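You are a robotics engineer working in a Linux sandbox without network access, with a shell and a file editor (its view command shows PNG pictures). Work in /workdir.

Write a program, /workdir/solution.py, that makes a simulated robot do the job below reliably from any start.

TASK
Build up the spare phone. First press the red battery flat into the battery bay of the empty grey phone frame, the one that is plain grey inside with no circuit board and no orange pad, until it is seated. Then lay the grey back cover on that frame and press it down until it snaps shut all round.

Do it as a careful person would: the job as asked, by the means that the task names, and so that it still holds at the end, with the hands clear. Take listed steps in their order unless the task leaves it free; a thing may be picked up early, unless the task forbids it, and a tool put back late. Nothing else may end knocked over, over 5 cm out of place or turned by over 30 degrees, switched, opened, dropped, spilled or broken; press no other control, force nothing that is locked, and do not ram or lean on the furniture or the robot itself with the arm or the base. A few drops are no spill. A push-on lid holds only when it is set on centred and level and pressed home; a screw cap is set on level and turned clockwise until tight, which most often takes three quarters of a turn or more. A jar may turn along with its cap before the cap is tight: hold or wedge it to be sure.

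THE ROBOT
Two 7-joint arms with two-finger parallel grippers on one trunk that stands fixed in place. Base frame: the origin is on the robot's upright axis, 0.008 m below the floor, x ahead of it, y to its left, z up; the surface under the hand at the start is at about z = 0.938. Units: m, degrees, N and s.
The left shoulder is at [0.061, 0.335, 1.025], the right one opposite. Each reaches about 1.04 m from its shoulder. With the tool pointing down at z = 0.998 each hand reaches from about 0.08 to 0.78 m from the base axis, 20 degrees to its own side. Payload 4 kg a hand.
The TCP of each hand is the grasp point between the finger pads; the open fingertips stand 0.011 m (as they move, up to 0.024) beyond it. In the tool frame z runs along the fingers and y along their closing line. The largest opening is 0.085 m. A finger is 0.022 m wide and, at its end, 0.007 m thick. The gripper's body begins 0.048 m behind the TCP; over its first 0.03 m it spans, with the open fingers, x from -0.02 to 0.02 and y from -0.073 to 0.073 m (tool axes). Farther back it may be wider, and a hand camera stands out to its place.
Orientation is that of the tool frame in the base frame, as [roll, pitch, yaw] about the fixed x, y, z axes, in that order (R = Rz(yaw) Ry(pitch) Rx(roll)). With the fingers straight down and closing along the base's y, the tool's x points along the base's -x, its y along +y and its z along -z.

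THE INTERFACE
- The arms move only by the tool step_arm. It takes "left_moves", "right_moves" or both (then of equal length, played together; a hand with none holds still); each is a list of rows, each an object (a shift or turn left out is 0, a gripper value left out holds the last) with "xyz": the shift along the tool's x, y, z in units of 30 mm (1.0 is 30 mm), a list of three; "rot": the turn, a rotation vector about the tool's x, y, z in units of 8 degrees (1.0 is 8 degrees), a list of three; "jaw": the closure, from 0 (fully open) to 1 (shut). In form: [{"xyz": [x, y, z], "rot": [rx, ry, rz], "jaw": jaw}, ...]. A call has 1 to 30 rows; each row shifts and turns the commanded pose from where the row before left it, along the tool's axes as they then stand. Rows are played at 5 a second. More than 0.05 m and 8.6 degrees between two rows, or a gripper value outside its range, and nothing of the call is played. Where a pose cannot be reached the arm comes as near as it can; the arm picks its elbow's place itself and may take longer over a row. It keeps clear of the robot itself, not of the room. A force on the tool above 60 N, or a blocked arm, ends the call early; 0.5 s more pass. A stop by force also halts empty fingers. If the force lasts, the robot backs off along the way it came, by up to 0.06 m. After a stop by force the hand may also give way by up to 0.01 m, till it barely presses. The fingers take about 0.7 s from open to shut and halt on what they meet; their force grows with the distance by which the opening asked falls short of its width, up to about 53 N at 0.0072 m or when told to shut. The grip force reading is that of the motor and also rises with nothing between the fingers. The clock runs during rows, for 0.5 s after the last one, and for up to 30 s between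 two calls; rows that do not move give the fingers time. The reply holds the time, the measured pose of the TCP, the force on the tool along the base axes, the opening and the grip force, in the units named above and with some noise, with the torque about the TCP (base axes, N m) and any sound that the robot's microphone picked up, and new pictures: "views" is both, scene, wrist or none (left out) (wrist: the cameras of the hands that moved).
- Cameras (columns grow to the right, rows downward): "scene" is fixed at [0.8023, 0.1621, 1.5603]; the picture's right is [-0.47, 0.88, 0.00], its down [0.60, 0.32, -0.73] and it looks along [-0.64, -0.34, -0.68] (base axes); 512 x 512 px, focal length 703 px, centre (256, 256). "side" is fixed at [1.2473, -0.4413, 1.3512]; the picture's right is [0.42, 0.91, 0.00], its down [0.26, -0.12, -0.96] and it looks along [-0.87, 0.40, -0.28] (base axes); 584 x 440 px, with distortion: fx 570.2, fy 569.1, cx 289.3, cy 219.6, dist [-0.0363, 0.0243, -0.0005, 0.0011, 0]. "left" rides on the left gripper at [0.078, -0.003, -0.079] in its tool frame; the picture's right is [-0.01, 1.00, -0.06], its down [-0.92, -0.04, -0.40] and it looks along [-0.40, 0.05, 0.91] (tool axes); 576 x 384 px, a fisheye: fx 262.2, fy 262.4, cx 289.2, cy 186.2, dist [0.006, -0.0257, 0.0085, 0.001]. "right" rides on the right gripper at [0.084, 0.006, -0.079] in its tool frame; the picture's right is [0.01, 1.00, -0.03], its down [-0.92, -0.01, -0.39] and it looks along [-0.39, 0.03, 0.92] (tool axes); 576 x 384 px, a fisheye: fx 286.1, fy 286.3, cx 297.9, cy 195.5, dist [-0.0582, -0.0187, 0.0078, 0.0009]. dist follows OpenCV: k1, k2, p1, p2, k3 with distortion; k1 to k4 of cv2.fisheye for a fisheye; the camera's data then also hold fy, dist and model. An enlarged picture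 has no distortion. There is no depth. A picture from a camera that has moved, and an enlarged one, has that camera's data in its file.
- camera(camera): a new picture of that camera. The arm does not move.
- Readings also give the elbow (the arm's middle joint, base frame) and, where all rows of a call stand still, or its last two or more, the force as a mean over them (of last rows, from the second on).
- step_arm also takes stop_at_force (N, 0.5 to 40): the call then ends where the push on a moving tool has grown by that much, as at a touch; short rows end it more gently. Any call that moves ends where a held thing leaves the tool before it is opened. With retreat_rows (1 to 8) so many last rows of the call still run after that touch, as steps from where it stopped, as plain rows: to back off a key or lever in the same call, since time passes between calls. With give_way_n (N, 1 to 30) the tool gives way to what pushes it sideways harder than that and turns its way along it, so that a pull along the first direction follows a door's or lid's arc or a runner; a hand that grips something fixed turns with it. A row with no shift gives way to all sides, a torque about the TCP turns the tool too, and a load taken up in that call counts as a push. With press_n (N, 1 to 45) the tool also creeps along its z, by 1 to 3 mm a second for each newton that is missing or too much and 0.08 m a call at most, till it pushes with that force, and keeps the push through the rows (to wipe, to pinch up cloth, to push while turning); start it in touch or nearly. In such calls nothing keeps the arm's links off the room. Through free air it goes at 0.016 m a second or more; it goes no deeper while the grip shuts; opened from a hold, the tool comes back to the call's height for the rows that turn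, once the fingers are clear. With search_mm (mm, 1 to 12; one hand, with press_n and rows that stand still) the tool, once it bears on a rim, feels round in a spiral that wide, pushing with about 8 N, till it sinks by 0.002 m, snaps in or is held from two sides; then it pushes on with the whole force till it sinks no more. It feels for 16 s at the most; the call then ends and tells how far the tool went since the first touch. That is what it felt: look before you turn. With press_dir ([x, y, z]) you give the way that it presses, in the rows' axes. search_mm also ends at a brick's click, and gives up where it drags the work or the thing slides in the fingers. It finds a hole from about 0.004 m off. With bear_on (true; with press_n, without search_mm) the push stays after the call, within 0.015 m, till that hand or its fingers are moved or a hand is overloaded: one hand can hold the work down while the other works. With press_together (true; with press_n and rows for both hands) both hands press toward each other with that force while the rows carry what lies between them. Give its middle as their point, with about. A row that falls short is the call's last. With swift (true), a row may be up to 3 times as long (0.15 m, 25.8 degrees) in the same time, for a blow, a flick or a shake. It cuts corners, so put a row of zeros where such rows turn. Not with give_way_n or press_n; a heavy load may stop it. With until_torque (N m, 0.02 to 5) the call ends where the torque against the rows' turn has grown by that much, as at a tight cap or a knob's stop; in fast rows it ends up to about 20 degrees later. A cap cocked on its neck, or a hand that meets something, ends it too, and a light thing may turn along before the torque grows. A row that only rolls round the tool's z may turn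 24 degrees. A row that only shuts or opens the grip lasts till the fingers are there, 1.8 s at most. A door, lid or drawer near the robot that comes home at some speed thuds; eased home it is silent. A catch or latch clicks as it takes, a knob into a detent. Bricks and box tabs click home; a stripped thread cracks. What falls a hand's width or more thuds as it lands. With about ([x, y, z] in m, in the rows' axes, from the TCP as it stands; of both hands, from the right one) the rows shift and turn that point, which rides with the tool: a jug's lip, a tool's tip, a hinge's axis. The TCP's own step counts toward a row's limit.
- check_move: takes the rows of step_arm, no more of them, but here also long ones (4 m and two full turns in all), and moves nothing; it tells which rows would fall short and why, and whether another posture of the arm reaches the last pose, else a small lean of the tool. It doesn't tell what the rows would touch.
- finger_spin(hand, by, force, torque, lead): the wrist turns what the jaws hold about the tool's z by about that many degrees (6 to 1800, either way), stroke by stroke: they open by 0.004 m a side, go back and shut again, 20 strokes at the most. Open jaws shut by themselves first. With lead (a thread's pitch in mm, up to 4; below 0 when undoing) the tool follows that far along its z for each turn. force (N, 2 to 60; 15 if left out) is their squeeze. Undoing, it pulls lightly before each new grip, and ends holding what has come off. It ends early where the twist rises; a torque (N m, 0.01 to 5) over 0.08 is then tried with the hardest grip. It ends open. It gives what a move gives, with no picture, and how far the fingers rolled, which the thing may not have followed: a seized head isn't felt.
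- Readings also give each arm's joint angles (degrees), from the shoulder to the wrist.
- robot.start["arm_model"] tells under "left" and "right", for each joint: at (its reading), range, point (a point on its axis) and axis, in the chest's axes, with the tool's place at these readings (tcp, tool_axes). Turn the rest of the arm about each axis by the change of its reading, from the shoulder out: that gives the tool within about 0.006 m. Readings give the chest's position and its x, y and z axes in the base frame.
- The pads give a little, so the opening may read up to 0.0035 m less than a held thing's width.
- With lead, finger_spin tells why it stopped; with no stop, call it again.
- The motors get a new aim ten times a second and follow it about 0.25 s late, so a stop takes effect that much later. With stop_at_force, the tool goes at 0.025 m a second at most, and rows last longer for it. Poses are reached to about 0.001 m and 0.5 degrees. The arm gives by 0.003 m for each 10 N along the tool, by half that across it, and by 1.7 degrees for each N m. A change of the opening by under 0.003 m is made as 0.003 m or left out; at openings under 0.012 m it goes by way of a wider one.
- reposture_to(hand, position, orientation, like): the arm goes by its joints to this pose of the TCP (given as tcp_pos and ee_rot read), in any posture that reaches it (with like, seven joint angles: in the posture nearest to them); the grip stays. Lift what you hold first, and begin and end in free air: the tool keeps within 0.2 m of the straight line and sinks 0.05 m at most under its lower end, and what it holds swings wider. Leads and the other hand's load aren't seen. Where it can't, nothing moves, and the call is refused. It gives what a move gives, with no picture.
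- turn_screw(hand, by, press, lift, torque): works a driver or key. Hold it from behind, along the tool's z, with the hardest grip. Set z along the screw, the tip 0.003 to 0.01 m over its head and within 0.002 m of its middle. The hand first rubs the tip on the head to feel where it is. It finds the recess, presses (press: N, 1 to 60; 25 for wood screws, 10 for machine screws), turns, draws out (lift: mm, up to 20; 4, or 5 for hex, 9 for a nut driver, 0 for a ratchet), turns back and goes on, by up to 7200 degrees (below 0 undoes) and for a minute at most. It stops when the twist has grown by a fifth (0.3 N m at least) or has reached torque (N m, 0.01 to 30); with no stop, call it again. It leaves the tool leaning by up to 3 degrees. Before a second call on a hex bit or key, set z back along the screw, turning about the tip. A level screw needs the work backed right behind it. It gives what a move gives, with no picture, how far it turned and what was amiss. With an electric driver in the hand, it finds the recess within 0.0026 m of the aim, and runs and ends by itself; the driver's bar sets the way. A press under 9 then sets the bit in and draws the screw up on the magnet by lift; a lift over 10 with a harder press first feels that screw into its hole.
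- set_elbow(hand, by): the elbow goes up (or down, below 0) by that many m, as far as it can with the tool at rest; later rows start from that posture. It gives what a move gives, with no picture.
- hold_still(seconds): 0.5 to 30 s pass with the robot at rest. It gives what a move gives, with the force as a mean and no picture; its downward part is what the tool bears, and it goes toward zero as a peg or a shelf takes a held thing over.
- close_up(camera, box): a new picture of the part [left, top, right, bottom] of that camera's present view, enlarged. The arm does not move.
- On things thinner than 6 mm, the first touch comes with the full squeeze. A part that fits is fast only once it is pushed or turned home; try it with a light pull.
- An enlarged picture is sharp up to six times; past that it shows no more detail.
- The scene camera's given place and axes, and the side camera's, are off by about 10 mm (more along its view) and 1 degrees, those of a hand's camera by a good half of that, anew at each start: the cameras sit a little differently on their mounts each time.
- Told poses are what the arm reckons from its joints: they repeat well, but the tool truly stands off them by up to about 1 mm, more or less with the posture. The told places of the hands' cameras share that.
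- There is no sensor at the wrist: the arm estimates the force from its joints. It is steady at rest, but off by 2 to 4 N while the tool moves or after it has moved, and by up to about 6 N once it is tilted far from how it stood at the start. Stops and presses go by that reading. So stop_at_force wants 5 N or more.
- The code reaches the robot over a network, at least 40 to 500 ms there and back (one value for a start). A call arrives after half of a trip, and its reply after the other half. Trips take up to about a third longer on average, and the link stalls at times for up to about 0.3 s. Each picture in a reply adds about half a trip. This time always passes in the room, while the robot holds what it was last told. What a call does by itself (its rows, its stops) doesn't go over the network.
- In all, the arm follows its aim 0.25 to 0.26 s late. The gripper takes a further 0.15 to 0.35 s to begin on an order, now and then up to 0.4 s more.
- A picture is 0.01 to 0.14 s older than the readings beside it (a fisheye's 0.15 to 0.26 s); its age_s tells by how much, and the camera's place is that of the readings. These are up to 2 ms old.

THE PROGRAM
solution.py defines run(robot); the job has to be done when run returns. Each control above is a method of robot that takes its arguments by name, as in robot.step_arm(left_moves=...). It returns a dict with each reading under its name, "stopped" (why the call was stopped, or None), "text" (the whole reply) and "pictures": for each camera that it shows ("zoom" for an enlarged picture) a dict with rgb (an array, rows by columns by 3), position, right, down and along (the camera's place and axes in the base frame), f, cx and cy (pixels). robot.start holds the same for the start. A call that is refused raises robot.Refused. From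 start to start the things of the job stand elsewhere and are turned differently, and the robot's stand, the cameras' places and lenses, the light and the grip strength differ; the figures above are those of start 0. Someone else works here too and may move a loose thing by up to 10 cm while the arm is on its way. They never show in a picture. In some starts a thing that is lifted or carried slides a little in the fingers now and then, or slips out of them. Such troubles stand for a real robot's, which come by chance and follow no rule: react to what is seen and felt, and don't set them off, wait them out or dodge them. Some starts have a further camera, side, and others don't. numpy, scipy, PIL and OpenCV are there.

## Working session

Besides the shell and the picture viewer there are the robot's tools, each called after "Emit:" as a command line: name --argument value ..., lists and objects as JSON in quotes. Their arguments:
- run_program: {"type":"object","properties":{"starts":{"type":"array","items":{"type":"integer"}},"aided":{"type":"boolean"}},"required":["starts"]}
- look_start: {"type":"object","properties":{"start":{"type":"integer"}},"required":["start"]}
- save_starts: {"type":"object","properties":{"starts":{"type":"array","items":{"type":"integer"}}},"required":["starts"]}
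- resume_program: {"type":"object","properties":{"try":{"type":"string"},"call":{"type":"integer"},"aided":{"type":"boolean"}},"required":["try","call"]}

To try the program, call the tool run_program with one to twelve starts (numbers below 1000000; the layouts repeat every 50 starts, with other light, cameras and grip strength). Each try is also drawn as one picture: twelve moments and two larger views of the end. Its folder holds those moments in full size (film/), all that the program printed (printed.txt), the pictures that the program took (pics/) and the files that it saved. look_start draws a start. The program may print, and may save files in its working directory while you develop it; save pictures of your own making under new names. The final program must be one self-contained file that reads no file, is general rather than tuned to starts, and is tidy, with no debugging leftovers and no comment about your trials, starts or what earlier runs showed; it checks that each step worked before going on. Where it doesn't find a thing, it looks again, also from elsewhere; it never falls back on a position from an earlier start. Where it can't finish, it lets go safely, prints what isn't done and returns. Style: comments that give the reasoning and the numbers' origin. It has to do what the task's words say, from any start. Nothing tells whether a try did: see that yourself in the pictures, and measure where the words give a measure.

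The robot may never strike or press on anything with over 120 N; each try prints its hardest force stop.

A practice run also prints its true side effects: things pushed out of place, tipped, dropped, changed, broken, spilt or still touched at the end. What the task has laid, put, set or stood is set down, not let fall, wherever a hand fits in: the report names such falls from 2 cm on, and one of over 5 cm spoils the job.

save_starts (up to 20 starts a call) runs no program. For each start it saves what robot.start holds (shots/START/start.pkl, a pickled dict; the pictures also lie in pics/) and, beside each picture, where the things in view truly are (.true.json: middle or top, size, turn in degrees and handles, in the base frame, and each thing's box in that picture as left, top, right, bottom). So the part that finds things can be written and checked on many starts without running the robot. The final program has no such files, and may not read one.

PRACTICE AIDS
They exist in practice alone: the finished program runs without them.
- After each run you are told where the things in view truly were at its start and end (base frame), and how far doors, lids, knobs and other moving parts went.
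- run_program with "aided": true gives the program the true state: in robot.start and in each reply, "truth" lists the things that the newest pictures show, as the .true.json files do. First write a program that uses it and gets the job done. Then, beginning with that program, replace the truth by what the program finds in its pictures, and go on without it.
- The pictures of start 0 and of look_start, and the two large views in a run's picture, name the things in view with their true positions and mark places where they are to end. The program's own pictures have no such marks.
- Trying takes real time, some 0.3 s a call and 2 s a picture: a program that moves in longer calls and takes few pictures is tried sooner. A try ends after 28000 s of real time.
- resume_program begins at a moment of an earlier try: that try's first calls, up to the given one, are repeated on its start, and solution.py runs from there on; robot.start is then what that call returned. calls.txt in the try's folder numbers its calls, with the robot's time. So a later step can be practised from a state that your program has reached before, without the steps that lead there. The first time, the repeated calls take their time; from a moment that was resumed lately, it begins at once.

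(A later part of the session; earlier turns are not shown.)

```bash
cd /workdir && ls -la . src runs && cat build.sh && cat src/a_vision.py
```

```text
.:
total 199800
drwxr-xr-x  8 agent agent      4096 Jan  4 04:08 .
drwxr-xr-x 22 root  root       4096 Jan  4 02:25 ..
drwxr-xr-x  2 agent agent      4096 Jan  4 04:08 __pycache__
-rw-r--r--  1 agent agent       933 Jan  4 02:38 ba0.py
-rw-r--r--  1 agent agent      9919 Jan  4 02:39 ba1.pkl
-rw-r--r--  1 agent agent      2219 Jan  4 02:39 ba1.py
-rw-r--r--  1 agent agent      2114 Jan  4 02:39 ba2.py
-rw-r--r--  1 agent agent      1142 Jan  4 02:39 ba3.py
-rw-r--r--  1 agent agent       112 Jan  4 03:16 build.sh
-rw-r--r--  1 agent agent      1659 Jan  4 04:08 dat.py
-rw-r--r--  1 agent agent       959 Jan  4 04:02 fr.py
-rw-r--r--  1 agent agent      1449 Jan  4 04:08 lg.py
-rw-r--r--  1 agent agent      4921 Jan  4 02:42 lib0.py
-rw-r--r--  1 agent agent       534 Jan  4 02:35 mont.py
-rw-r--r--  1 agent agent      4117 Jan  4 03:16 mounts.pkl
-rw-r--r--  1 agent agent      1187 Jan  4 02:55 off.py
drwxr-xr-x  2 agent agent      4096 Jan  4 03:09 pics
drwxr-xr-x 28 agent agent      4096 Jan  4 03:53 runs
drwxr-xr-x 22 agent agent      4096 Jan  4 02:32 shots
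-rw-r--r--  1 agent agent     52178 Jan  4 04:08 solution.py
drwxr-xr-x  2 agent agent      4096 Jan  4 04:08 src
drwxr-xr-x  3 agent agent      4096 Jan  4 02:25 start0
-rw-r--r--  1 agent agent 204351468 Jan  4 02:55 t1.pkl
-rw-r--r--  1 agent agent       858 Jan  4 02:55 t1.py
-rw-r--r--  1 agent agent      1026 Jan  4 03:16 t10.py
-rw-r--r--  1 agent agent       618 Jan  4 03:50 t11.py
-rw-r--r--  1 agent agent       932 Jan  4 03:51 t12.py
-rw-r--r--  1 agent agent       570 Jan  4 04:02 t13.py
-rw-r--r--  1 agent agent      3404 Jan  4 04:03 t14.py
-rw-r--r--  1 agent agent      1088 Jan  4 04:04 t15.py
-rw-r--r--  1 agent agent      1390 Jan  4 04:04 t16.py
-rw-r--r--  1 agent agent      1593 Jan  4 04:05 t17.py
-rw-r--r--  1 agent agent       865 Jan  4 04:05 t18.py
-rw-r--r--  1 agent agent      1156 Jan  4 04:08 t19.py
-rw-r--r--  1 agent agent      1139 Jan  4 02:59 t2.py
-rw-r--r--  1 agent agent       859 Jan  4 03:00 t3.py
-rw-r--r--  1 agent agent       913 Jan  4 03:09 t4.py
-rw-r--r--  1 agent agent       579 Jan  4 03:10 t5.py
-rw-r--r--  1 agent agent      1007 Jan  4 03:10 t6.py
-rw-r--r--  1 agent agent      1943 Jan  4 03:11 t7.py
-rw-r--r--  1 agent agent      1072 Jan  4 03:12 t8.py
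-rw-r--r--  1 agent agent      1246 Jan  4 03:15 t9.py
-rw-r--r--  1 agent agent       597 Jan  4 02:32 tt.py

runs:
total 112
drwxr-xr-x 28 agent agent 4096 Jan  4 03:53 .
drwxr-xr-x  8 agent agent 4096 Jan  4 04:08 ..
drwxr-xr-x  4 agent agent 4096 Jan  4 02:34 002_start0
drwxr-xr-x  4 agent agent 4096 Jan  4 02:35 003_start0
drwxr-xr-x  4 agent agent 4096 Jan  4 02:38 004_start0
drwxr-xr-x  4 agent agent 4096 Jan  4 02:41 005_start0
drwxr-xr-x  4 agent agent 4096 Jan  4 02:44 006_start0
drwxr-xr-x  4 agent agent 4096 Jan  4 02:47 007_start0
drwxr-xr-x  4 agent agent 4096 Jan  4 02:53 008_start0
drwxr-xr-x  4 agent agent 4096 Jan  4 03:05 009_start1
drwxr-xr-x  4 agent agent 4096 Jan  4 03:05 009_start9
drwxr-xr-x  4 agent agent 4096 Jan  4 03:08 010_start10
drwxr-xr-x  4 agent agent 4096 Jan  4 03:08 010_start12
drwxr-xr-x  4 agent agent 4096 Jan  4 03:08 010_start14
drwxr-xr-x  4 agent agent 4096 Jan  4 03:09 010_start16
drwxr-xr-x  4 agent agent 4096 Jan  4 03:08 010_start17
drwxr-xr-x  4 agent agent 4096 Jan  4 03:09 010_start2
drwxr-xr-x  4 agent agent 4096 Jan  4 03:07 010_start3
drwxr-xr-x  4 agent agent 4096 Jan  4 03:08 010_start4
drwxr-xr-x  4 agent agent 4096 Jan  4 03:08 010_start6
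drwxr-xr-x  4 agent agent 4096 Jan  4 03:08 010_start8
drwxr-xr-x  4 agent agent 4096 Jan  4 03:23 011_start0
drwxr-xr-x  4 agent agent 4096 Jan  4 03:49 012_start0
drwxr-xr-x  4 agent agent 4096 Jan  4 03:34 012_start1
drwxr-xr-x  4 agent agent 4096 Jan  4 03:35 012_start2
drwxr-xr-x  4 agent agent 4096 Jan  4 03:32 012_start4
drwxr-xr-x  4 agent agent 4096 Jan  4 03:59 013_start2
drwxr-xr-x  4 agent agent 4096 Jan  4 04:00 013_start4

src:
total 68
drwxr-xr-x 2 agent agent  4096 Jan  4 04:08 .
drwxr-xr-x 8 agent agent  4096 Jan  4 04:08 ..
-rw-r--r-- 1 agent agent 20454 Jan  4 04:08 a_vision.py
-rw-r--r-- 1 agent agent  7876 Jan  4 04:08 b_hand.py
-rw-r--r-- 1 agent agent 19982 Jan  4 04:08 c_job.py
-rw-r--r-- 1 agent agent   705 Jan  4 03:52 e_slip.py
-rw-r--r-- 1 agent agent  2424 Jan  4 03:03 x_collect.py
-rw-r--r-- 1 agent agent  3866 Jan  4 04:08 x_debug.py
cd /workdir; cat src/a_vision.py src/b_hand.py src/c_job.py $@ > solution.py; python3 -m py_compile solution.py
from collections import namedtuple

import cv2
import numpy as np
from scipy import ndimage
from scipy.optimize import least_squares
from scipy.spatial.transform import Rotation

MM = 0.001

Part = namedtuple("Part", "name width length height corner profile")
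FRAME = Part("frame", 71.5 * MM, 154 * MM, 5.6 * MM, 9 * MM, ())
COVER = Part("cover", 75.5 * MM, 158 * MM, 6.8 * MM, 11 * MM,
             ((0.4 * MM, 0), (0.4 * MM, 4.8 * MM), (2.6 * MM, 6.8 * MM)))
BATTERY = Part("battery", 61 * MM, 82 * MM, 3.6 * MM, 3 * MM, ((0, 1.5 * MM), (0.17 * MM, 3.1 * MM)))
RINGS = np.array([[x, y, 5.6] for x in (-34, 34) for y in np.linspace(-58, 60, 5)]) * MM


def pose_of(position, rotation):
    pose = np.eye(4)
    pose[:3, :3], pose[:3, 3] = rotation, position
    return pose


def shift(x=0.0, y=0.0, z=0.0):
    return pose_of([x, y, z], np.eye(3))


def turn(degrees):
    return pose_of([0, 0, 0], Rotation.from_euler("z", degrees, degrees=True).as_matrix())


def twist(six):
    """The pose given by a shift (m) and a rotation vector (rad)."""
    return pose_of(six[:3], Rotation.from_rotvec(six[3:]).as_matrix())


def lying(x, y, z, yaw):
    return shift(x, y, z) @ turn(yaw)


def yaw_of(pose):
    return float(np.degrees(np.arctan2(pose[1, 0], pose[0, 0])))


def wrap(degrees):
    return (degrees + 180.0) % 360.0 - 180.0


def distance(pose, other):
    return float(np.linalg.norm(pose[:2, 3] - other[:2, 3]))


def apply(pose, points):
    return np.asarray(points) @ pose[:3, :3].T + pose[:3, 3]


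inverse = np.linalg.inv


def covers(part, pose, points, margin):
    """Which points lie within the part's footprint, widened by the margin."""
    x, y, _ = np.moveaxis(np.abs(apply(inverse(pose), points)), -1, 0)
    return (x < part.width / 2 + margin) & (y < part.length / 2 + margin)


def tip_reach(opening):
    return float(np.interp(opening / MM, [0, 34.4, 61.2, 68.4, 76.4, 80.4, 85.2],
                           [23.8, 22.7, 18.2, 16.4, 13.8, 12.4, 10.5])) * MM


def camera_pose(picture):
    axes = np.stack([picture["right"], picture["down"], picture["along"]], axis=1)
    return pose_of(picture["position"], Rotation.from_matrix(axes).as_matrix())


def to_pixels(lens, points):
    """Pixels of points given in the camera's own axes."""
    x, y, z = np.moveaxis(points, -1, 0)
    if lens.get("model") == "fisheye":
        radius = np.maximum(np.hypot(x, y), 1e-9)
        angle = np.arctan2(radius, z)
        scale = angle * np.polyval([*lens["dist"][::-1], 1.0], angle ** 2) / radius
    else:
        scale = 1.0 / np.maximum(z, 1e-3)
    return np.stack([lens["cx"] + lens["f"] * scale * x,
                     lens["cy"] + lens.get("fy", lens["f"]) * scale * y], axis=-1)


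class View:
    """One picture of a hand's camera, with where the camera and the tool stood."""

    def __init__(self, picture, hand):
        self.lens, self.hand, self.opening, self.load = picture, hand, hand.opening, hand.load
        self.holds = hand.load and hand.load.part
        self.told = camera_pose(picture)
        self.tool = self.told @ inverse(hand.camera_in_tool)
        rgb = picture["rgb"].astype(np.float32)
        grey = rgb.mean(axis=2)
        low, high = np.percentile(grey, [70, 90])
        self.rgb = rgb / np.maximum(np.median(rgb[(grey >= low) & (grey <= high)], axis=0), 1.0)

    @property
    def camera(self):
        return self.told @ self.hand.mount

    def contrast(self, part):
        """An image that steps up from the part to what lies round it."""
        if part is BATTERY:
            return (self.rgb[..., 2] - self.rgb[..., 0]) / (self.rgb.sum(axis=2) + 0.3)
        return np.minimum(self.rgb.mean(axis=2), 1.15)

    def sample(self, image, points):
        pixels = to_pixels(self.lens, apply(inverse(self.camera), points)).astype(np.float32)
        return cv2.remap(image, pixels, None, cv2.INTER_LINEAR, borderMode=cv2.BORDER_REPLICATE)

    def shows(self, points):
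        """Which points lie in the picture and not behind the hand's own fingers."""
        seen = apply(inverse(self.camera), points)
        pixels = to_pixels(self.lens, seen)
        inside = ((pixels > 2) & (pixels < np.array(self.rgb.shape[1::-1]) - 3)).all(axis=-1)
        inside &= seen[..., 2] > 0.5 * np.linalg.norm(seen, axis=-1)
        eye = (inverse(self.tool) @ self.camera)[:3, 3]
        rays = apply(inverse(self.tool), points) - eye
        ahead = np.minimum(rays[..., 0], -1e-6)
        margin = 2 * MM if self.hand.calibrated else 7 * MM
        for face in np.linspace(-1, 1, 9) * (11 * MM + margin):
            along = (face - eye[0]) / ahead
            out = np.abs(eye[1] + along * rays[..., 1]) - self.opening / 2
            up = tip_reach(self.opening) - eye[2] - along * rays[..., 2]
            finger = (up > -margin) & (out > -margin) & (out < 12 * MM + 0.7 * up + margin)
            inside &= ~((along < 1.02) & (finger | (up > 62 * MM)))
        if self.load:
            to_load = inverse(self.tool @ self.load.in_tool)
            eye, ends = (to_load @ self.camera)[:3, 3], apply(to_load, points)
            along = (eye[2] - self.load.part.height) / (eye[2] - ends[..., 2:])
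            behind = covers(self.load.part, np.eye(4), eye + along * (ends - eye), 2 * MM)
            inside &= ~(behind & (ends[..., 2] < -5 * MM))
        return inside

    def patch(self, pose, half_x, half_y, step):
        """The colours of a rectangle in the pose's plane, and where they could be seen."""
        points = grid(pose, half_x, half_y, step)
        blur = max(0.4 * step / self.pixel_size(pose[:3, 3]), 0.8)
        return self.sample(cv2.GaussianBlur(self.rgb, (0, 0), blur), points), self.shows(points)

    def pixel_size(self, point):
        return float(np.linalg.norm(point - self.camera[:3, 3])) / self.lens["f"]


def grid(pose, half_x, half_y, step):
    """Points of a rectangle in the pose's xy plane; columns run along its x, rows along its y."""
    nx, ny = int(round(half_x / step)), int(round(half_y / step))
    y, x = np.mgrid[-ny:ny + 1, -nx:nx + 1] * step
    return apply(pose, np.stack([x, y, np.zeros_like(x)], axis=-1))


FULL_EDGE = 0.16


def find_outlines(view, part, around, radius, turns, step, count=1):
    """Rough places of the part's outline within radius of a pose, as (support, pose), best first."""
    half = radius + np.hypot(part.width, part.length) / 2 + 4 * step
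    points = grid(around @ shift(z=0.7 * part.height), half, half, step)
    blur = max(0.4 * step / view.pixel_size(around[:3, 3]), 0.3)
    image = view.sample(cv2.GaussianBlur(view.contrast(part), (0, 0), blur), points)
    shown = cv2.erode(view.shows(points).astype(np.float32), np.ones((3, 3)))
    size = image.shape[0]
    middle = size // 2
    span = int(radius / step)
    halves = np.array([part.width, part.length]) / 2 / step
    scores = []
    for angle in turns:
        warp = cv2.getRotationMatrix2D((middle, middle), float(angle), 1.0)
        turned = cv2.warpAffine(image, warp, (size, size), borderMode=cv2.BORDER_REPLICATE)
        known = cv2.warpAffine(shown, warp, (size, size))
        total = 0.0
        for axis in (0, 1):
            rise = np.roll(turned, -1, 1 - axis) - np.roll(turned, 1, 1 - axis)
            run = 2 * int(halves[1 - axis] - part.corner / step) + 1
            for sign in (-1, 1):
                support = known * np.clip(sign * rise / FULL_EDGE, 0, 1) + (1 - known) * 0.25
                side = cv2.blur(support, (1, run) if axis == 0 else (run, 1))
                centre = middle + sign * halves[axis] * np.eye(2)[axis]
                total = total + cv2.getRectSubPix(side, (2 * span + 1,) * 2, tuple(centre)) / 4
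        back = cv2.getRotationMatrix2D((span, span), -float(angle), 1.0)
        scores.append(cv2.warpAffine(total, back, total.shape))
    scores = ndimage.gaussian_filter(np.array(scores), 0.5, mode="nearest")
    best, which = scores.max(axis=0), scores.argmax(axis=0)
    found = []
    for _ in range(count):
        row, column = np.unravel_index(best.argmax(), best.shape)
        found.append((float(best[row, column]),
                      around @ lying((column - span) * step, (row - span) * step, 0,
                                     turns[which[row, column]])))
        cv2.circle(best, (int(column), int(row)), int(0.6 * part.width / step), 0.0, -1)
    return found


def rough_places(view, part, around, radius, turns, step, height_doubt, count=1):
    """The same where the height is unsure: it is tried in steps that the outline's size can tell."""
    spacing = 2.5 * step * (view.camera[2, 3] - around[2, 3]) / part.length
    levels = int(height_doubt / spacing)
    found = [place for level in range(-levels, levels + 1) for place in
             find_outlines(view, part, around @ shift(z=level * spacing), radius, turns, step, count)]
    places = []
    for support, pose in sorted(found, key=lambda place: -place[0]):
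        if support > 0.35 and all(distance(pose, other) > 20 * MM for other in places):
            places.append(pose)
    return places[:count]


def outline(part):
    """Points every 3 mm along the four straight sides, their outward normals and sides."""
    points, normals, sides = [], [], []
    halves = (part.width / 2, part.length / 2)
    for side, (axis, sign) in enumerate([(0, -1), (0, 1), (1, -1), (1, 1)]):
        run = halves[1 - axis] - part.corner - 1 * MM
        for along in np.linspace(-run, run, int(2 * run / (3 * MM)) + 1):
            normals.append(sign * np.eye(3)[axis])
            points.append(normals[-1] * halves[axis] + along * np.eye(3)[1 - axis])
            sides.append(side)
    return np.array(points), np.array(normals), np.array(sides)


Edges = namedtuple("Edges", "points tangents rays sides weights expected")


def find_edges(view, part, pose, reach):
    """Sight rays to the part's silhouette, looked for within reach of where pose puts it."""
    feet, normals, sides = outline(part)
    tangents = np.cross([0, 0, 1.0], normals)
    eye = (inverse(pose) @ view.camera)[:3, 3]
    levels = np.array([feet - inset * normals + [0, 0, z] for inset, z in part.profile])
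    slants = ((levels - eye) * normals).sum(axis=2) / (eye[2] - levels[..., 2])
    slants[0, slants[0] > -0.2] = -1
    points = levels[slants.argmax(axis=0), np.arange(len(feet))]

    step = view.pixel_size(pose[:3, 3]) / 3
    offsets = np.arange(-int(reach / step) - 6, int(reach / step) + 7) * step
    across = points[:, None] + offsets[:, None] * normals[:, None]
    image = view.contrast(part)
    profiles = np.mean([view.sample(image, apply(pose, across + along * tangents[:, None]))
                        for along in np.linspace(-2, 2, 11) * MM], axis=0)
    rise = strength = 10 * ndimage.gaussian_filter1d(profiles, 2.5, axis=1, order=1, mode="nearest")
    shown = view.shows(apply(pose, points))
    expected, weights = shown.copy(), np.ones(len(points))
    if part is COVER:
        strength = rise * 0.7 / (profiles + 0.1)
        expected &= view.sample(image, apply(pose, points + 4 * MM * normals)[None])[0] > 0.55
        weights[slants.max(axis=0) < 0.25] = 0.5 if view.holds is part else 0.15
    keep, hits = [], []
    for i in np.flatnonzero(shown):
        before, here, after, clear = rise[i, 5:-7], rise[i, 6:-6], rise[i, 7:-5], strength[i, 6:-6]
        peaks = np.flatnonzero((here > before) & (here >= after)
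                               & (clear > max(0.4 * FULL_EDGE, 0.5 * clear.max())))
        if len(peaks):
            j = peaks[-1]
            fine = 0.5 * (before[j] - after[j]) / (before[j] - 2 * here[j] + after[j])
            keep.append(i)
            hits.append(points[i] + (offsets[6 + j] + fine * step) * normals[i])
    rays = apply(inverse(view.camera) @ pose, np.reshape(hits, (-1, 3)))
    expected[keep] = True
    return Edges(points[keep], tangents[keep], rays, sides[keep], weights[keep], int(expected.sum()))


def find_rings(view, pose, reach):
    """Sight rays to the frame's brass rings; each counts as two edges that cross at its middle."""
    step, size, border = 0.15 * MM, 6.0, 20
    yellow = view.rgb[..., 1] - view.rgb[..., 2]
    shown = RINGS[view.shows(apply(pose, RINGS))]
    found = []
    for ring in shown:
        around = grid(pose @ shift(*ring), *[reach + border * step] * 2, step)
        patch, inner = view.sample(yellow, around), np.s_[border:-border, border:-border]
        xx, yy, xy = (size ** 2 * ndimage.gaussian_filter(patch, size, order, mode="nearest")[inner]
                      for order in ((0, 2), (2, 0), (1, 1)))
        spot, around = (xx * yy - xy ** 2) * (xx < 0), around[inner]
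        peak = np.unravel_index(spot.argmax(), spot.shape)
        if spot[peak] > 0.006 ** 2 and 0 < min(peak) and max(peak) < len(spot) - 1:
            cap = np.maximum(spot - 0.7 * spot[peak], 0) * (np.linalg.norm(around - around[peak], axis=2) < MM)
            found += [(ring, np.tensordot(cap, around) / cap.sum())] * 2
    points, hits = np.reshape(found, (-1, 2, 3)).swapaxes(0, 1)
    return Edges(points, np.tile(np.eye(3)[:2], (len(points) // 2, 1)), apply(inverse(view.camera), hits),
                 (points[:, 0] > 0).astype(int), np.ones(len(points)), 2 * len(shown))


def misses(edges, part_in_camera):
    """By how much (m) each sight ray passes the edge that it belongs to."""
    square = np.cross(edges.rays, edges.tangents @ part_in_camera[:3, :3].T)
    square /= np.linalg.norm(square, axis=1, keepdims=True)
    return (apply(part_in_camera, edges.points) * square).sum(axis=1)


def softened(residuals):
    """Residuals whose squares sum to the Cauchy loss, so that stray edges count for little."""
    return np.sign(residuals) * np.sqrt(np.log1p(residuals ** 2))


Fit = namedtuple("Fit", "pose support edges view")


def fit_part(view, part, guess, doubt, reach):
    doubt = np.append(np.multiply(doubt[:3], MM), np.radians(doubt[3:]))
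    seen, change = inverse(view.camera) @ guess, np.zeros(6)
    for within in (reach, max(reach / 2, 1.2 * MM), 0.8 * MM):
        pose = guess @ twist(change * doubt)
        edges = find_rings(view, pose, within + MM) if part is FRAME else find_edges(view, part, pose, within)
        if len(edges.points) < 8:
            return Fit(guess, 0.0, edges, view)
        worth = np.sqrt(30 / len(edges.points))

        def residuals(x):
            miss = misses(edges, seen @ twist(x * doubt))
            return np.append(worth * softened(miss * edges.weights / (within / 5)), x)

        change = least_squares(residuals, change, method="lm", max_nfev=300).x
    good = np.abs(misses(edges, seen @ twist(change * doubt))) * edges.weights < 0.3 * MM
    per_side = np.bincount(edges.sides[good], minlength=4)
    if part is FRAME:
        pinned = good.sum() >= 9
    else:
        pinned = per_side[:2].max() >= 8 and per_side[2:].max() >= 6 and (per_side >= 4).sum() >= 3
    return Fit(guess @ twist(change * doubt), pinned * good.sum() / max(edges.expected, 1), edges, view)


def top_end_sign(view, part, pose):
    """How clearly the part shows the marks that it has if its top end is the pose's +y end."""
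    if part is BATTERY:
        rgb, shown = view.patch(pose @ shift(0, 38 * MM, part.height), 25 * MM, 1 * MM, 1 * MM)
        yellow = (rgb[..., 1] - rgb[..., 2]) / (rgb[..., 1] + 0.15)
        return float((yellow * shown).sum() / (shown.sum() + 10)) / 0.1
    if part is COVER:
        rgb, shown = view.patch(pose @ shift(0, -45.5 * MM, part.height), 12 * MM, 9 * MM, 0.5 * MM)
        strokes = (np.abs(np.diff(rgb.mean(axis=2), 2, axis=1)) * shown[:, 1:-1]).mean(axis=1)
        return float(strokes[14:23].mean() - max(strokes[:9].mean(), strokes[-9:].mean())) / 0.025
    steps = []
    for y in (24.5 * MM, -63 * MM):
        rgb, shown = view.patch(pose @ shift(0, y, 4.5 * MM), 26 * MM, 4 * MM, 0.5 * MM)
        grey = rgb.mean(axis=2)[:, shown.all(axis=0)]
        if grey.shape[1] > 30:
            steps.append(np.median(np.abs(grey[2:] - grey[:-2]), axis=1).max())
    return float(min(steps, default=0.0)) / 0.03


def foreign_share(view, pose):
    """The share of a phone-sized outline that is not the plain grey of the spare parts."""
    rgb, shown = view.patch(pose @ shift(z=4 * MM), 30 * MM, 70 * MM, 1 * MM)
    red, green, blue = np.moveaxis(rgb, -1, 0)
    orange = (green - blue) / (green + 0.15) > 0.15
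    orange[80:] = False
    foreign = orange | ((green - red) / (green + 0.15) > 0.15) | ((blue - red) / (blue + 0.15) > 0.25)
    return float((foreign & shown).sum() + 1) / (shown.sum() + 1)


def hole_detail(view, pose):
    rgb, shown = view.patch(pose @ shift(-25 * MM, 53.5 * MM, COVER.height), 3.5 * MM, 9 * MM, 0.5 * MM)
    grey = np.log(rgb.mean(axis=2) + 0.1)
    return float(np.std(grey - cv2.GaussianBlur(grey, (0, 0), 3))) if shown.all() else np.inf


def recognise(view, part, guess, doubt):
    """The part's fit near the guess, with its top end the right way round; None if it isn't there."""
    if view is None:
        return None
    fit = fit_part(view, part, guess, doubt, 2.5 * MM)
    if fit.support < 0.9:
        for rough in rough_places(view, part, guess, 18 * MM, np.arange(-9, 10, 1.5), 1.5 * MM,
                                  2 * doubt[2] * MM):
            fit = max([fit] + [fit_part(view, part, rough, doubt, reach * MM) for reach in (2.5, 5)],
                      key=lambda fit: fit.support)
    if fit.support < 0.55:
        return None
    signs = [top_end_sign(view, part, fit.pose @ turn(angle)) for angle in (0, 180)]
    if signs[1] > max(signs[0], 1.0):
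        fit = fit_part(view, part, fit.pose @ turn(180), doubt, 2.5 * MM)
    if max(signs) < max(1.0, 1.5 * min(signs)) and not (part is FRAME and view.holds):
        return None
    if part is not BATTERY and foreign_share(view, fit.pose) > (0.025 if part is FRAME else 0.2):
        return None
    return fit


def solve_mount(fits, table):
    """The camera's true place on its bracket, from fits of one part that lies still on the table."""
    doubt = np.array([10 * MM] * 3 + [np.radians(1.0)] * 3)
    first = fits[0].pose

    def state(x):
        return twist(x[:6] * doubt), lying(*first[:2, 3] + x[6:8] * 10 * MM, table, yaw_of(first) + x[8])

    def all_misses(x):
        mount, pose = state(x)
        return [misses(fit.edges, inverse(fit.view.told @ mount) @ pose) * fit.edges.weights
                for fit in fits]

    x = np.zeros(9)
    for scale in (5 * MM, 0.25 * MM):
        x = least_squares(lambda x: np.append(softened(np.concatenate(all_misses(x)) / scale), x[:6]),
                          x, method="lm").x
    return *state(x), max(np.median(np.abs(miss)) for miss in all_misses(x))


def clutter(view, pose, half_x, half_y, step):
    """Where a rectangle on the table shows anything but bare table, and where it was seen at all."""
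    rgb, shown = view.patch(pose, half_x, half_y, step)
    grey, brightest = rgb.mean(axis=2), rgb.max(axis=2)
    coloured = (brightest - rgb.min(axis=2)) / (brightest + 0.15) > 0.12
    detailed = np.abs(grey - cv2.GaussianBlur(grey, (0, 0), 1.5)) > 0.035
    return shown & ((grey < 0.4) | coloured | detailed), shown


class TableMap:
    """What is bare table and where other things stand, leaving out the three parts of the job."""

    def __init__(self, views, places, height):
        area = (lying(0.55, 0, height, 0), 0.36, 0.52, 4 * MM)
        self.points = grid(*area)
        cluttered, shown = np.any([clutter(view, *area) & (self.points[..., 1] * view.hand.side > -0.06)
                                   for view in views], axis=0)
        bare = shown & ~cluttered
        for part, place in places.items():
            cluttered &= ~covers(part, place, self.points, 20 * MM)
        regions, _ = ndimage.label(bare)
        rows, columns = np.nonzero(regions == 1 + np.bincount(regions[bare] - 1, minlength=1).argmax())
        top = np.zeros(bare.shape, np.uint8)
        if len(rows):
            cv2.fillConvexPoly(top, cv2.convexHull(np.stack([columns, rows], axis=1)), 1)
        self.bare, self.things = (top > 0) & shown & ~cluttered, (top > 0) & cluttered

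    def bare_share(self, part, pose, margin):
        under = covers(part, pose, self.points, margin)
        return (self.bare & under).sum() / max(under.sum(), 1)

    def things_under(self, part, poses, margin):
        things = self.points[self.things]
        return any(covers(part, pose, things, margin).sum() > 5 for pose in poses)
```

```bash
cd /workdir && cat src/b_hand.py && cat src/x_debug.py && cat lg.py
```

```text
class Trouble(Exception):
    """A step did not come out as planned; the job looks again and takes it up from there."""


class Displaced(Trouble):
    """The part is out of the fingers and lies somewhere close to the hand."""


WIDE_OPEN = 85.2 * MM
ROW_SHIFT, ROW_TURN, MOST_ROWS = 30 * MM, 8.0, 30
SETTLE = [{}, {}]
TOUCH_FORCE = 7.0
STIFFNESS = 1.6 / MM
REACH = 0.675
TABLE = 0.938

Load = namedtuple("Load", "part in_tool origin")


def down(x, y, z, yaw):
    """The tool's pose with the fingers straight down and the camera on the side towards yaw."""
    return lying(x, y, z, yaw) @ np.diag([1.0, -1.0, -1.0, 1.0])


def over(place, facing, height, opening):
    """The tool's pose with the fingertips so high above a place, closing across its width."""
    return shift(z=height) @ place @ down(0, 0, tip_reach(opening), facing)


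class Hand:
    def __init__(self, robot, name):
        self.robot, self.name = robot, name
        self.side = 1 if name == "left" else -1
        self.shoulder = np.array([0.061, 0.335 * self.side])
        self.read(robot.start)
        self.lens = robot.start["pictures"].get(name) or robot.camera(camera=name)["pictures"][name]
        self.camera_in_tool = inverse(self.pose) @ camera_pose(self.lens)
        self.mount, self.table, self.calibrated = np.eye(4), TABLE, False
        self.load, self.snaps = None, 0

    def read(self, reply):
        rotation = Rotation.from_euler("xyz", reply[f"{self.name}_ee_rot"], degrees=True)
        self.pose = pose_of(reply[f"{self.name}_tcp_pos"], rotation.as_matrix())
        self.opening = reply[f"{self.name}_gripper_width"]
        self.wrist = -self.side * reply[f"{self.name}_joint angles"][6]
        self.reply = reply

    def play(self, rows, **options):
        """Plays the rows; tells why they were cut short, or None."""
        for first in range(0, len(rows), MOST_ROWS):
            moves = {f"{self.name}_moves": rows[first:first + MOST_ROWS]}
            self.read(self.robot.step_arm(**moves, **options))
            self.snaps += any(line.startswith("heard") and ("snap" in line or "click" in line)
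                              for line in self.reply["text"].splitlines())
            if "left the tool" in str(self.reply["stopped"]) and self.load:
                raise Displaced(f"the {self.load.part.name} slipped out of the fingers")
            if self.reply["stopped"]:
                break
        return self.reply["stopped"]

    def bearing(self, pose):
        x, y = pose[:2, 3] - self.shoulder
        return float(np.degrees(np.arctan2(y, x)))

    def winding(self, pose):
        return wrap(yaw_of(pose) - self.bearing(pose))

    def stretch(self, pose):
        return float(np.linalg.norm(pose[:2, 3] - self.shoulder))

    def within_reach(self, pose, reach=REACH - 0.02):
        excess = max(1 - reach / self.stretch(pose), 0.0)
        return shift(*excess * (self.shoulder - pose[:2, 3])) @ pose

    def way_to(self, target, step=ROW_SHIFT):
        start = self.pose
        swing = wrap(yaw_of(target) - yaw_of(start))
        winding = self.wrist + wrap(self.winding(start) - self.wrist)
        winding += swing - self.bearing(target) + self.bearing(start)
        if abs(winding) > (195 if abs(swing) < 15 else 180):
            swing -= 360 * np.sign(winding)
        travel = target[:3, 3] - start[:3, 3]
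        lean = Rotation.from_matrix((turn(swing) @ start)[:3, :3].T @ target[:3, :3]).as_rotvec()
        degrees = abs(swing) + np.degrees(np.linalg.norm(lean))
        count = int(max(np.linalg.norm(travel) / step, degrees / ROW_TURN)) + 1
        return [pose_of(start[:3, 3] + share * travel,
                        (turn(share * swing) @ start @ twist([0, 0, 0, *(share * lean)]))[:3, :3])
                for share in np.linspace(0, 1, count + 1)]

    def rows_to(self, target, step=ROW_SHIFT):
        way, rows = self.way_to(target, step), []
        for before, after in zip(way, way[1:]):
            change = inverse(before) @ after
            spin = np.degrees(Rotation.from_matrix(change[:3, :3]).as_rotvec())
            rows.append({"xyz": (change[:3, 3] / ROW_SHIFT).tolist(), "rot": (spin / ROW_TURN).tolist()})
        return rows

    def move(self, target, opening=None, step=ROW_SHIFT):
        for _ in range(2):
            rows = self.rows_to(target, step)
            if opening is not None:
                rows[0]["jaw"] = 1 - opening / WIDE_OPEN
            stopped = self.play(rows + SETTLE)
            miss = np.linalg.norm(target[:3, 3] - self.pose[:3, 3])
            if stopped or miss < 1.5 * MM:
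                break
        if stopped or miss > 5 * MM:
            raise Trouble(f"the {self.name} hand did not get there ({stopped or 'out of reach'})")

    def rise(self, height):
        self.move(shift(z=height) @ self.pose, step=10 * MM)

    def set_opening(self, opening):
        self.play([{"jaw": 1 - opening / WIDE_OPEN}] * 3 + SETTLE)

    def grips(self, part):
        return abs(self.opening - part.width) < 1.8 * MM

    @property
    def tip_height(self):
        return self.pose[2, 3] - tip_reach(self.opening) - self.table

    def level(self, place, height=0.0):
        """The place laid level, so high above the table."""
        return lying(*place[:2, 3], self.table + height, yaw_of(place))

    def touch(self, depth):
        """Goes straight down until it meets something, and tells the fingertips' height there."""
        rows = self.rows_to(shift(z=-depth - 6 * MM) @ self.pose, 1.3 * MM)
        stopped = self.play(rows, stop_at_force=TOUCH_FORCE)
        if "force" not in str(stopped):
            raise Trouble(f"the {self.name} hand met nothing on its way down ({stopped})")
        return self.tip_height

    def push(self, force, rows=({},) * 10):
        """Pushes straight down from a touch while the rows last, and takes the push off again."""
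        self.play(list(rows), press_n=force)
        sag = max(self.reply[f"{self.name}_ft_force"][2], 0.0) / STIFFNESS
        self.play(self.rows_to(shift(z=sag + 4 * MM) @ self.pose, 10 * MM))

    def stand_by(self, x, y):
        """Goes to a high pose with the camera on the robot's side, and with the elbow straight up."""
        if self.tip_height < 30 * MM:
            self.rise(40 * MM)
        bearing = self.bearing(shift(x, y * self.side))
        target = down(x, y * self.side, TABLE + 0.265, bearing - 150 * self.side)
        joints = self.reply[f"{self.name}_joint angles"]
        if joints[1] < 0 or abs(joints[2]) > 40:
            if self.tip_height < 0.14:
                self.move(shift(z=0.15 - self.tip_height) @ self.within_reach(self.pose, 0.55))
            try:
                self.read(self.robot.reposture_to(
                    hand=self.name, position=target[:3, 3].tolist(), orientation=[180, 0, yaw_of(target)],
                    like=[-self.side * bearing, 20, 0, 52, 0, 108, 150]))
            except self.robot.Refused as refusal:
                print(f"The {self.name} arm keeps its posture: {refusal}")
        self.move(target, WIDE_OPEN)

    def look(self):
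        return View(self.robot.camera(camera=self.name)["pictures"][self.name], self)

    def zoom(self, part, pose, margin):
        """An enlarged picture of where the part should lie, or None if that is out of view."""
        points = grid(pose, part.width / 2 + margin, part.length / 2 + margin, 2 * MM).reshape(-1, 3)
        pixels = to_pixels(self.lens, apply(inverse(self.pose @ self.camera_in_tool @ self.mount), points))
        size = self.lens["rgb"].shape[1::-1]
        low, high = np.clip(pixels.min(axis=0), 0, size), np.clip(pixels.max(axis=0), 0, size)
        if min(high - low) < 16:
            return None
        self.read(self.robot.close_up(camera=self.name, box=[int(v) for v in (*low, *high)]))
        return View(self.reply["pictures"]["zoom"], self)


# ---- debug tail ----
import time as _time, pickle as _pickle
np.set_printoptions(precision=2,suppress=True,linewidth=200)
_out=open('dbg.txt','w'); _T=[0]; _LOG=[]
def _p(*a): print('%6.1f'%_T[0],*a,file=_out,flush=True)
def _ps(p): return '[%.2f %.2f %.2f y%.2f t%.2f]'%(*p[:3,3]*1e3,yaw_of(p),tilt_of(p))
def _fmt(a):
    if isinstance(a,(Hand,Part)): return a.name
    if isinstance(a,Fit): return 'Fit(%.2f %s)'%(a.support,_ps(a.pose))
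    if isinstance(a,View): return 'view'
    if isinstance(a,np.ndarray): return _ps(a) if a.shape==(4,4) else str(np.round(a*1e3).astype(int))
    if isinstance(a,(float,np.floating)): return '%.2f'%(a*1e3)
    if isinstance(a,(list,tuple)): return '('+' '.join(map(_fmt,a))+')'
    return '' if isinstance(a,Job) or callable(a) else str(a)
def _wrap(cls,name,pre=False):
    f=getattr(cls,name) if cls else globals()[name]
    def g(*a,**k):
        if pre: _p('>',name,*map(_fmt,a))
        r=f(*a,**k)
        if not pre: _p(name,*map(_fmt,a),'->',_fmt(r))
        return r
    setattr(cls,name,g) if cls else globals().__setitem__(name,g)
for _n in 'sight lower feel free_place rests_in_seat'.split(): _wrap(Job,_n)
for _n in 'survey call_up pick lay carry release press shove look_past_load'.split(): _wrap(Job,_n,True)
_wrap(None,'hole_detail')
_fr=finger_room
def finger_room(*a):
    r=_fr(*a)
    if r.min()<0.021: _p('room',_fmt(r))
    return r
_AIM=[None]
_lo=Job.lower
def _lower(s,place,tol):
    _AIM[0]=s.hand.level(place)
    try: return _lo(s,place,tol)
    finally: _AIM[0]=None
Job.lower=_lower
def _err(h):
    d=inverse(_AIM[0])@h.pose@h.load.in_tool; return '%.2f %.2f %.2f yaw %.2f'%(*d[:3,3]*1e3,yaw_of(d))
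_mv=Hand.move
def _move(h,*a,**k):
    _mv(h,*a,**k)
    if _AIM[0] is not None: _p('      aim err',_err(h))
Hand.move=_move
_to=Hand.touch
def _touch(h,d):
    r=_to(h,d)
    if _AIM[0] is not None: _p('      landed',_err(h))
    elif h.opening>0.005 or d>0.03: _p('touch %.2f'%(r*1e3))
    return r
Hand.touch=_touch
MOST_FAILURES=4
_sm=solve_mount
def solve_mount(f,t):
    r=_sm(f,t); _p('mount',r[0][:3,3]*1e3,np.degrees(Rotation.from_matrix(r[0][:3,:3]).as_rotvec()),_fmt(r[1:])); return r
_cl=Job.check_load
def _check_load(s):
    h=s.hand; b=h.load.in_tool; r=_cl(s); d=inverse(b)@h.load.in_tool
    _p('check_load change',d[:3,3]*1e3,np.degrees(Rotation.from_matrix(d[:3,:3]).as_rotvec())); return r
Job.check_load=_check_load
_rec=recognise
def recognise(view,part,guess,*d):
    r=_rec(view,part,guess,*d)
    if view is not None:
        h=view.hand
        _LOG.append(dict(pic=view.lens,hand=h.name,opening=view.opening,cit=h.camera_in_tool,mount=h.mount,cal=h.calibrated,load=view.load and (view.load.part.name,view.load.in_tool),part=part.name,guess=guess,doubts=d,pose=r and r.pose,t=_T[0]))
        if not r: _p('   not recognised: log',len(_LOG)-1)
    return r
class _Robot:
    def __init__(s,r): s.r=r; s.start=r.start; s.Refused=r.Refused; s.n=0
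    def __getattr__(s,name):
        def f(**k):
            r=getattr(s.r,name)(**k); s.n+=1; _T[0]=r.get('t',_T[0])
            if name not in('camera','close_up'):
                ex=[l for l in r['text'].split('\n') if not l.startswith(('left_','right_','chest','t:','left joints','right joints')) and 'as much as was asked' not in l]
                h=k.get('hand') or ('left' if 'left_moves' in k else 'right')
                if ex or 'press_n' in k or name!='step_arm': _p('   #%d'%s.n,name,k.get('press_n',''),r.get(h+'_tcp_pos'),r.get(h+'_ft_force'),r.get(h+'_gripper_width'),r.get(h+'_joint angles'),ex)
            return r
        return f
_print=print
def print(*a,**k):
    if 'file' not in k: _p('PRINT',*a)
    _print(*a,**k)
_run=run
def run(robot):
    t=_time.process_time()
    try: _run(_Robot(robot))
    finally:
        _p('cpu',_time.process_time()-t); _pickle.dump(_LOG,open('log.pkl','wb'))
exec(open('dat.py').read())
from collections import namedtuple
Load=namedtuple('Load','part in_tool origin')
PARTS={p.name:p for p in (FRAME,COVER,BATTERY)}
def tilt_of(pose): return float(np.degrees(np.arccos(min(abs(pose[2, 2]), 1.0))))
def ps(p): return 'None' if p is None else '[%.2f %.2f %.2f y%.2f t%.2f]'%(*p[:3,3]*1e3,yaw_of(p),tilt_of(p))
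def six(d): return np.concatenate([d[:3,3]*1e3,np.degrees(Rotation.from_matrix(d[:3,:3]).as_rotvec())])
def rlog(name):
    L=pickle.load(open(f'runs/{name}/log.pkl','rb'))
    for e in L:
        h=FH(e['hand'],e['cit']); h.mount=e['mount']; h.calibrated=e['cal']; h.opening=e['opening']; h.side=1 if e['hand']=='left' else -1
        h.load=e['load'] and Load(PARTS[e['load'][0]],e['load'][1],None)
        e['view']=View(e['pic'],h); e['P']=PARTS[e['part']]
    return L
def show(e):
    f=recognise(e['view'],e['P'],e['guess'],*e['doubts'])
    if f is None:
        f=fit_part(e['view'],e['P'],e['guess'],*e['doubts'],2.5*MM)
        print('  unrecognised; plain fit',f.support,ps(f.pose),[top_end_sign(e['view'],e['P'],f.pose@turn(a)) for a in (0,180)],foreign_share(e['view'],f.pose))
    return draw(e['view'],[(e['P'],f)])
if __name__=='__main__':
    L=rlog(sys.argv[1])
    if len(sys.argv)==2:
        for i,e in enumerate(L): print(i,'%.1f'%e['t'],e['hand'],e['part'],e['doubts'],ps(e['guess']),ps(e['pose']))
    else:
        mont([show(L[int(i)]) for i in sys.argv[2:]],'/tmp/m.png')
```

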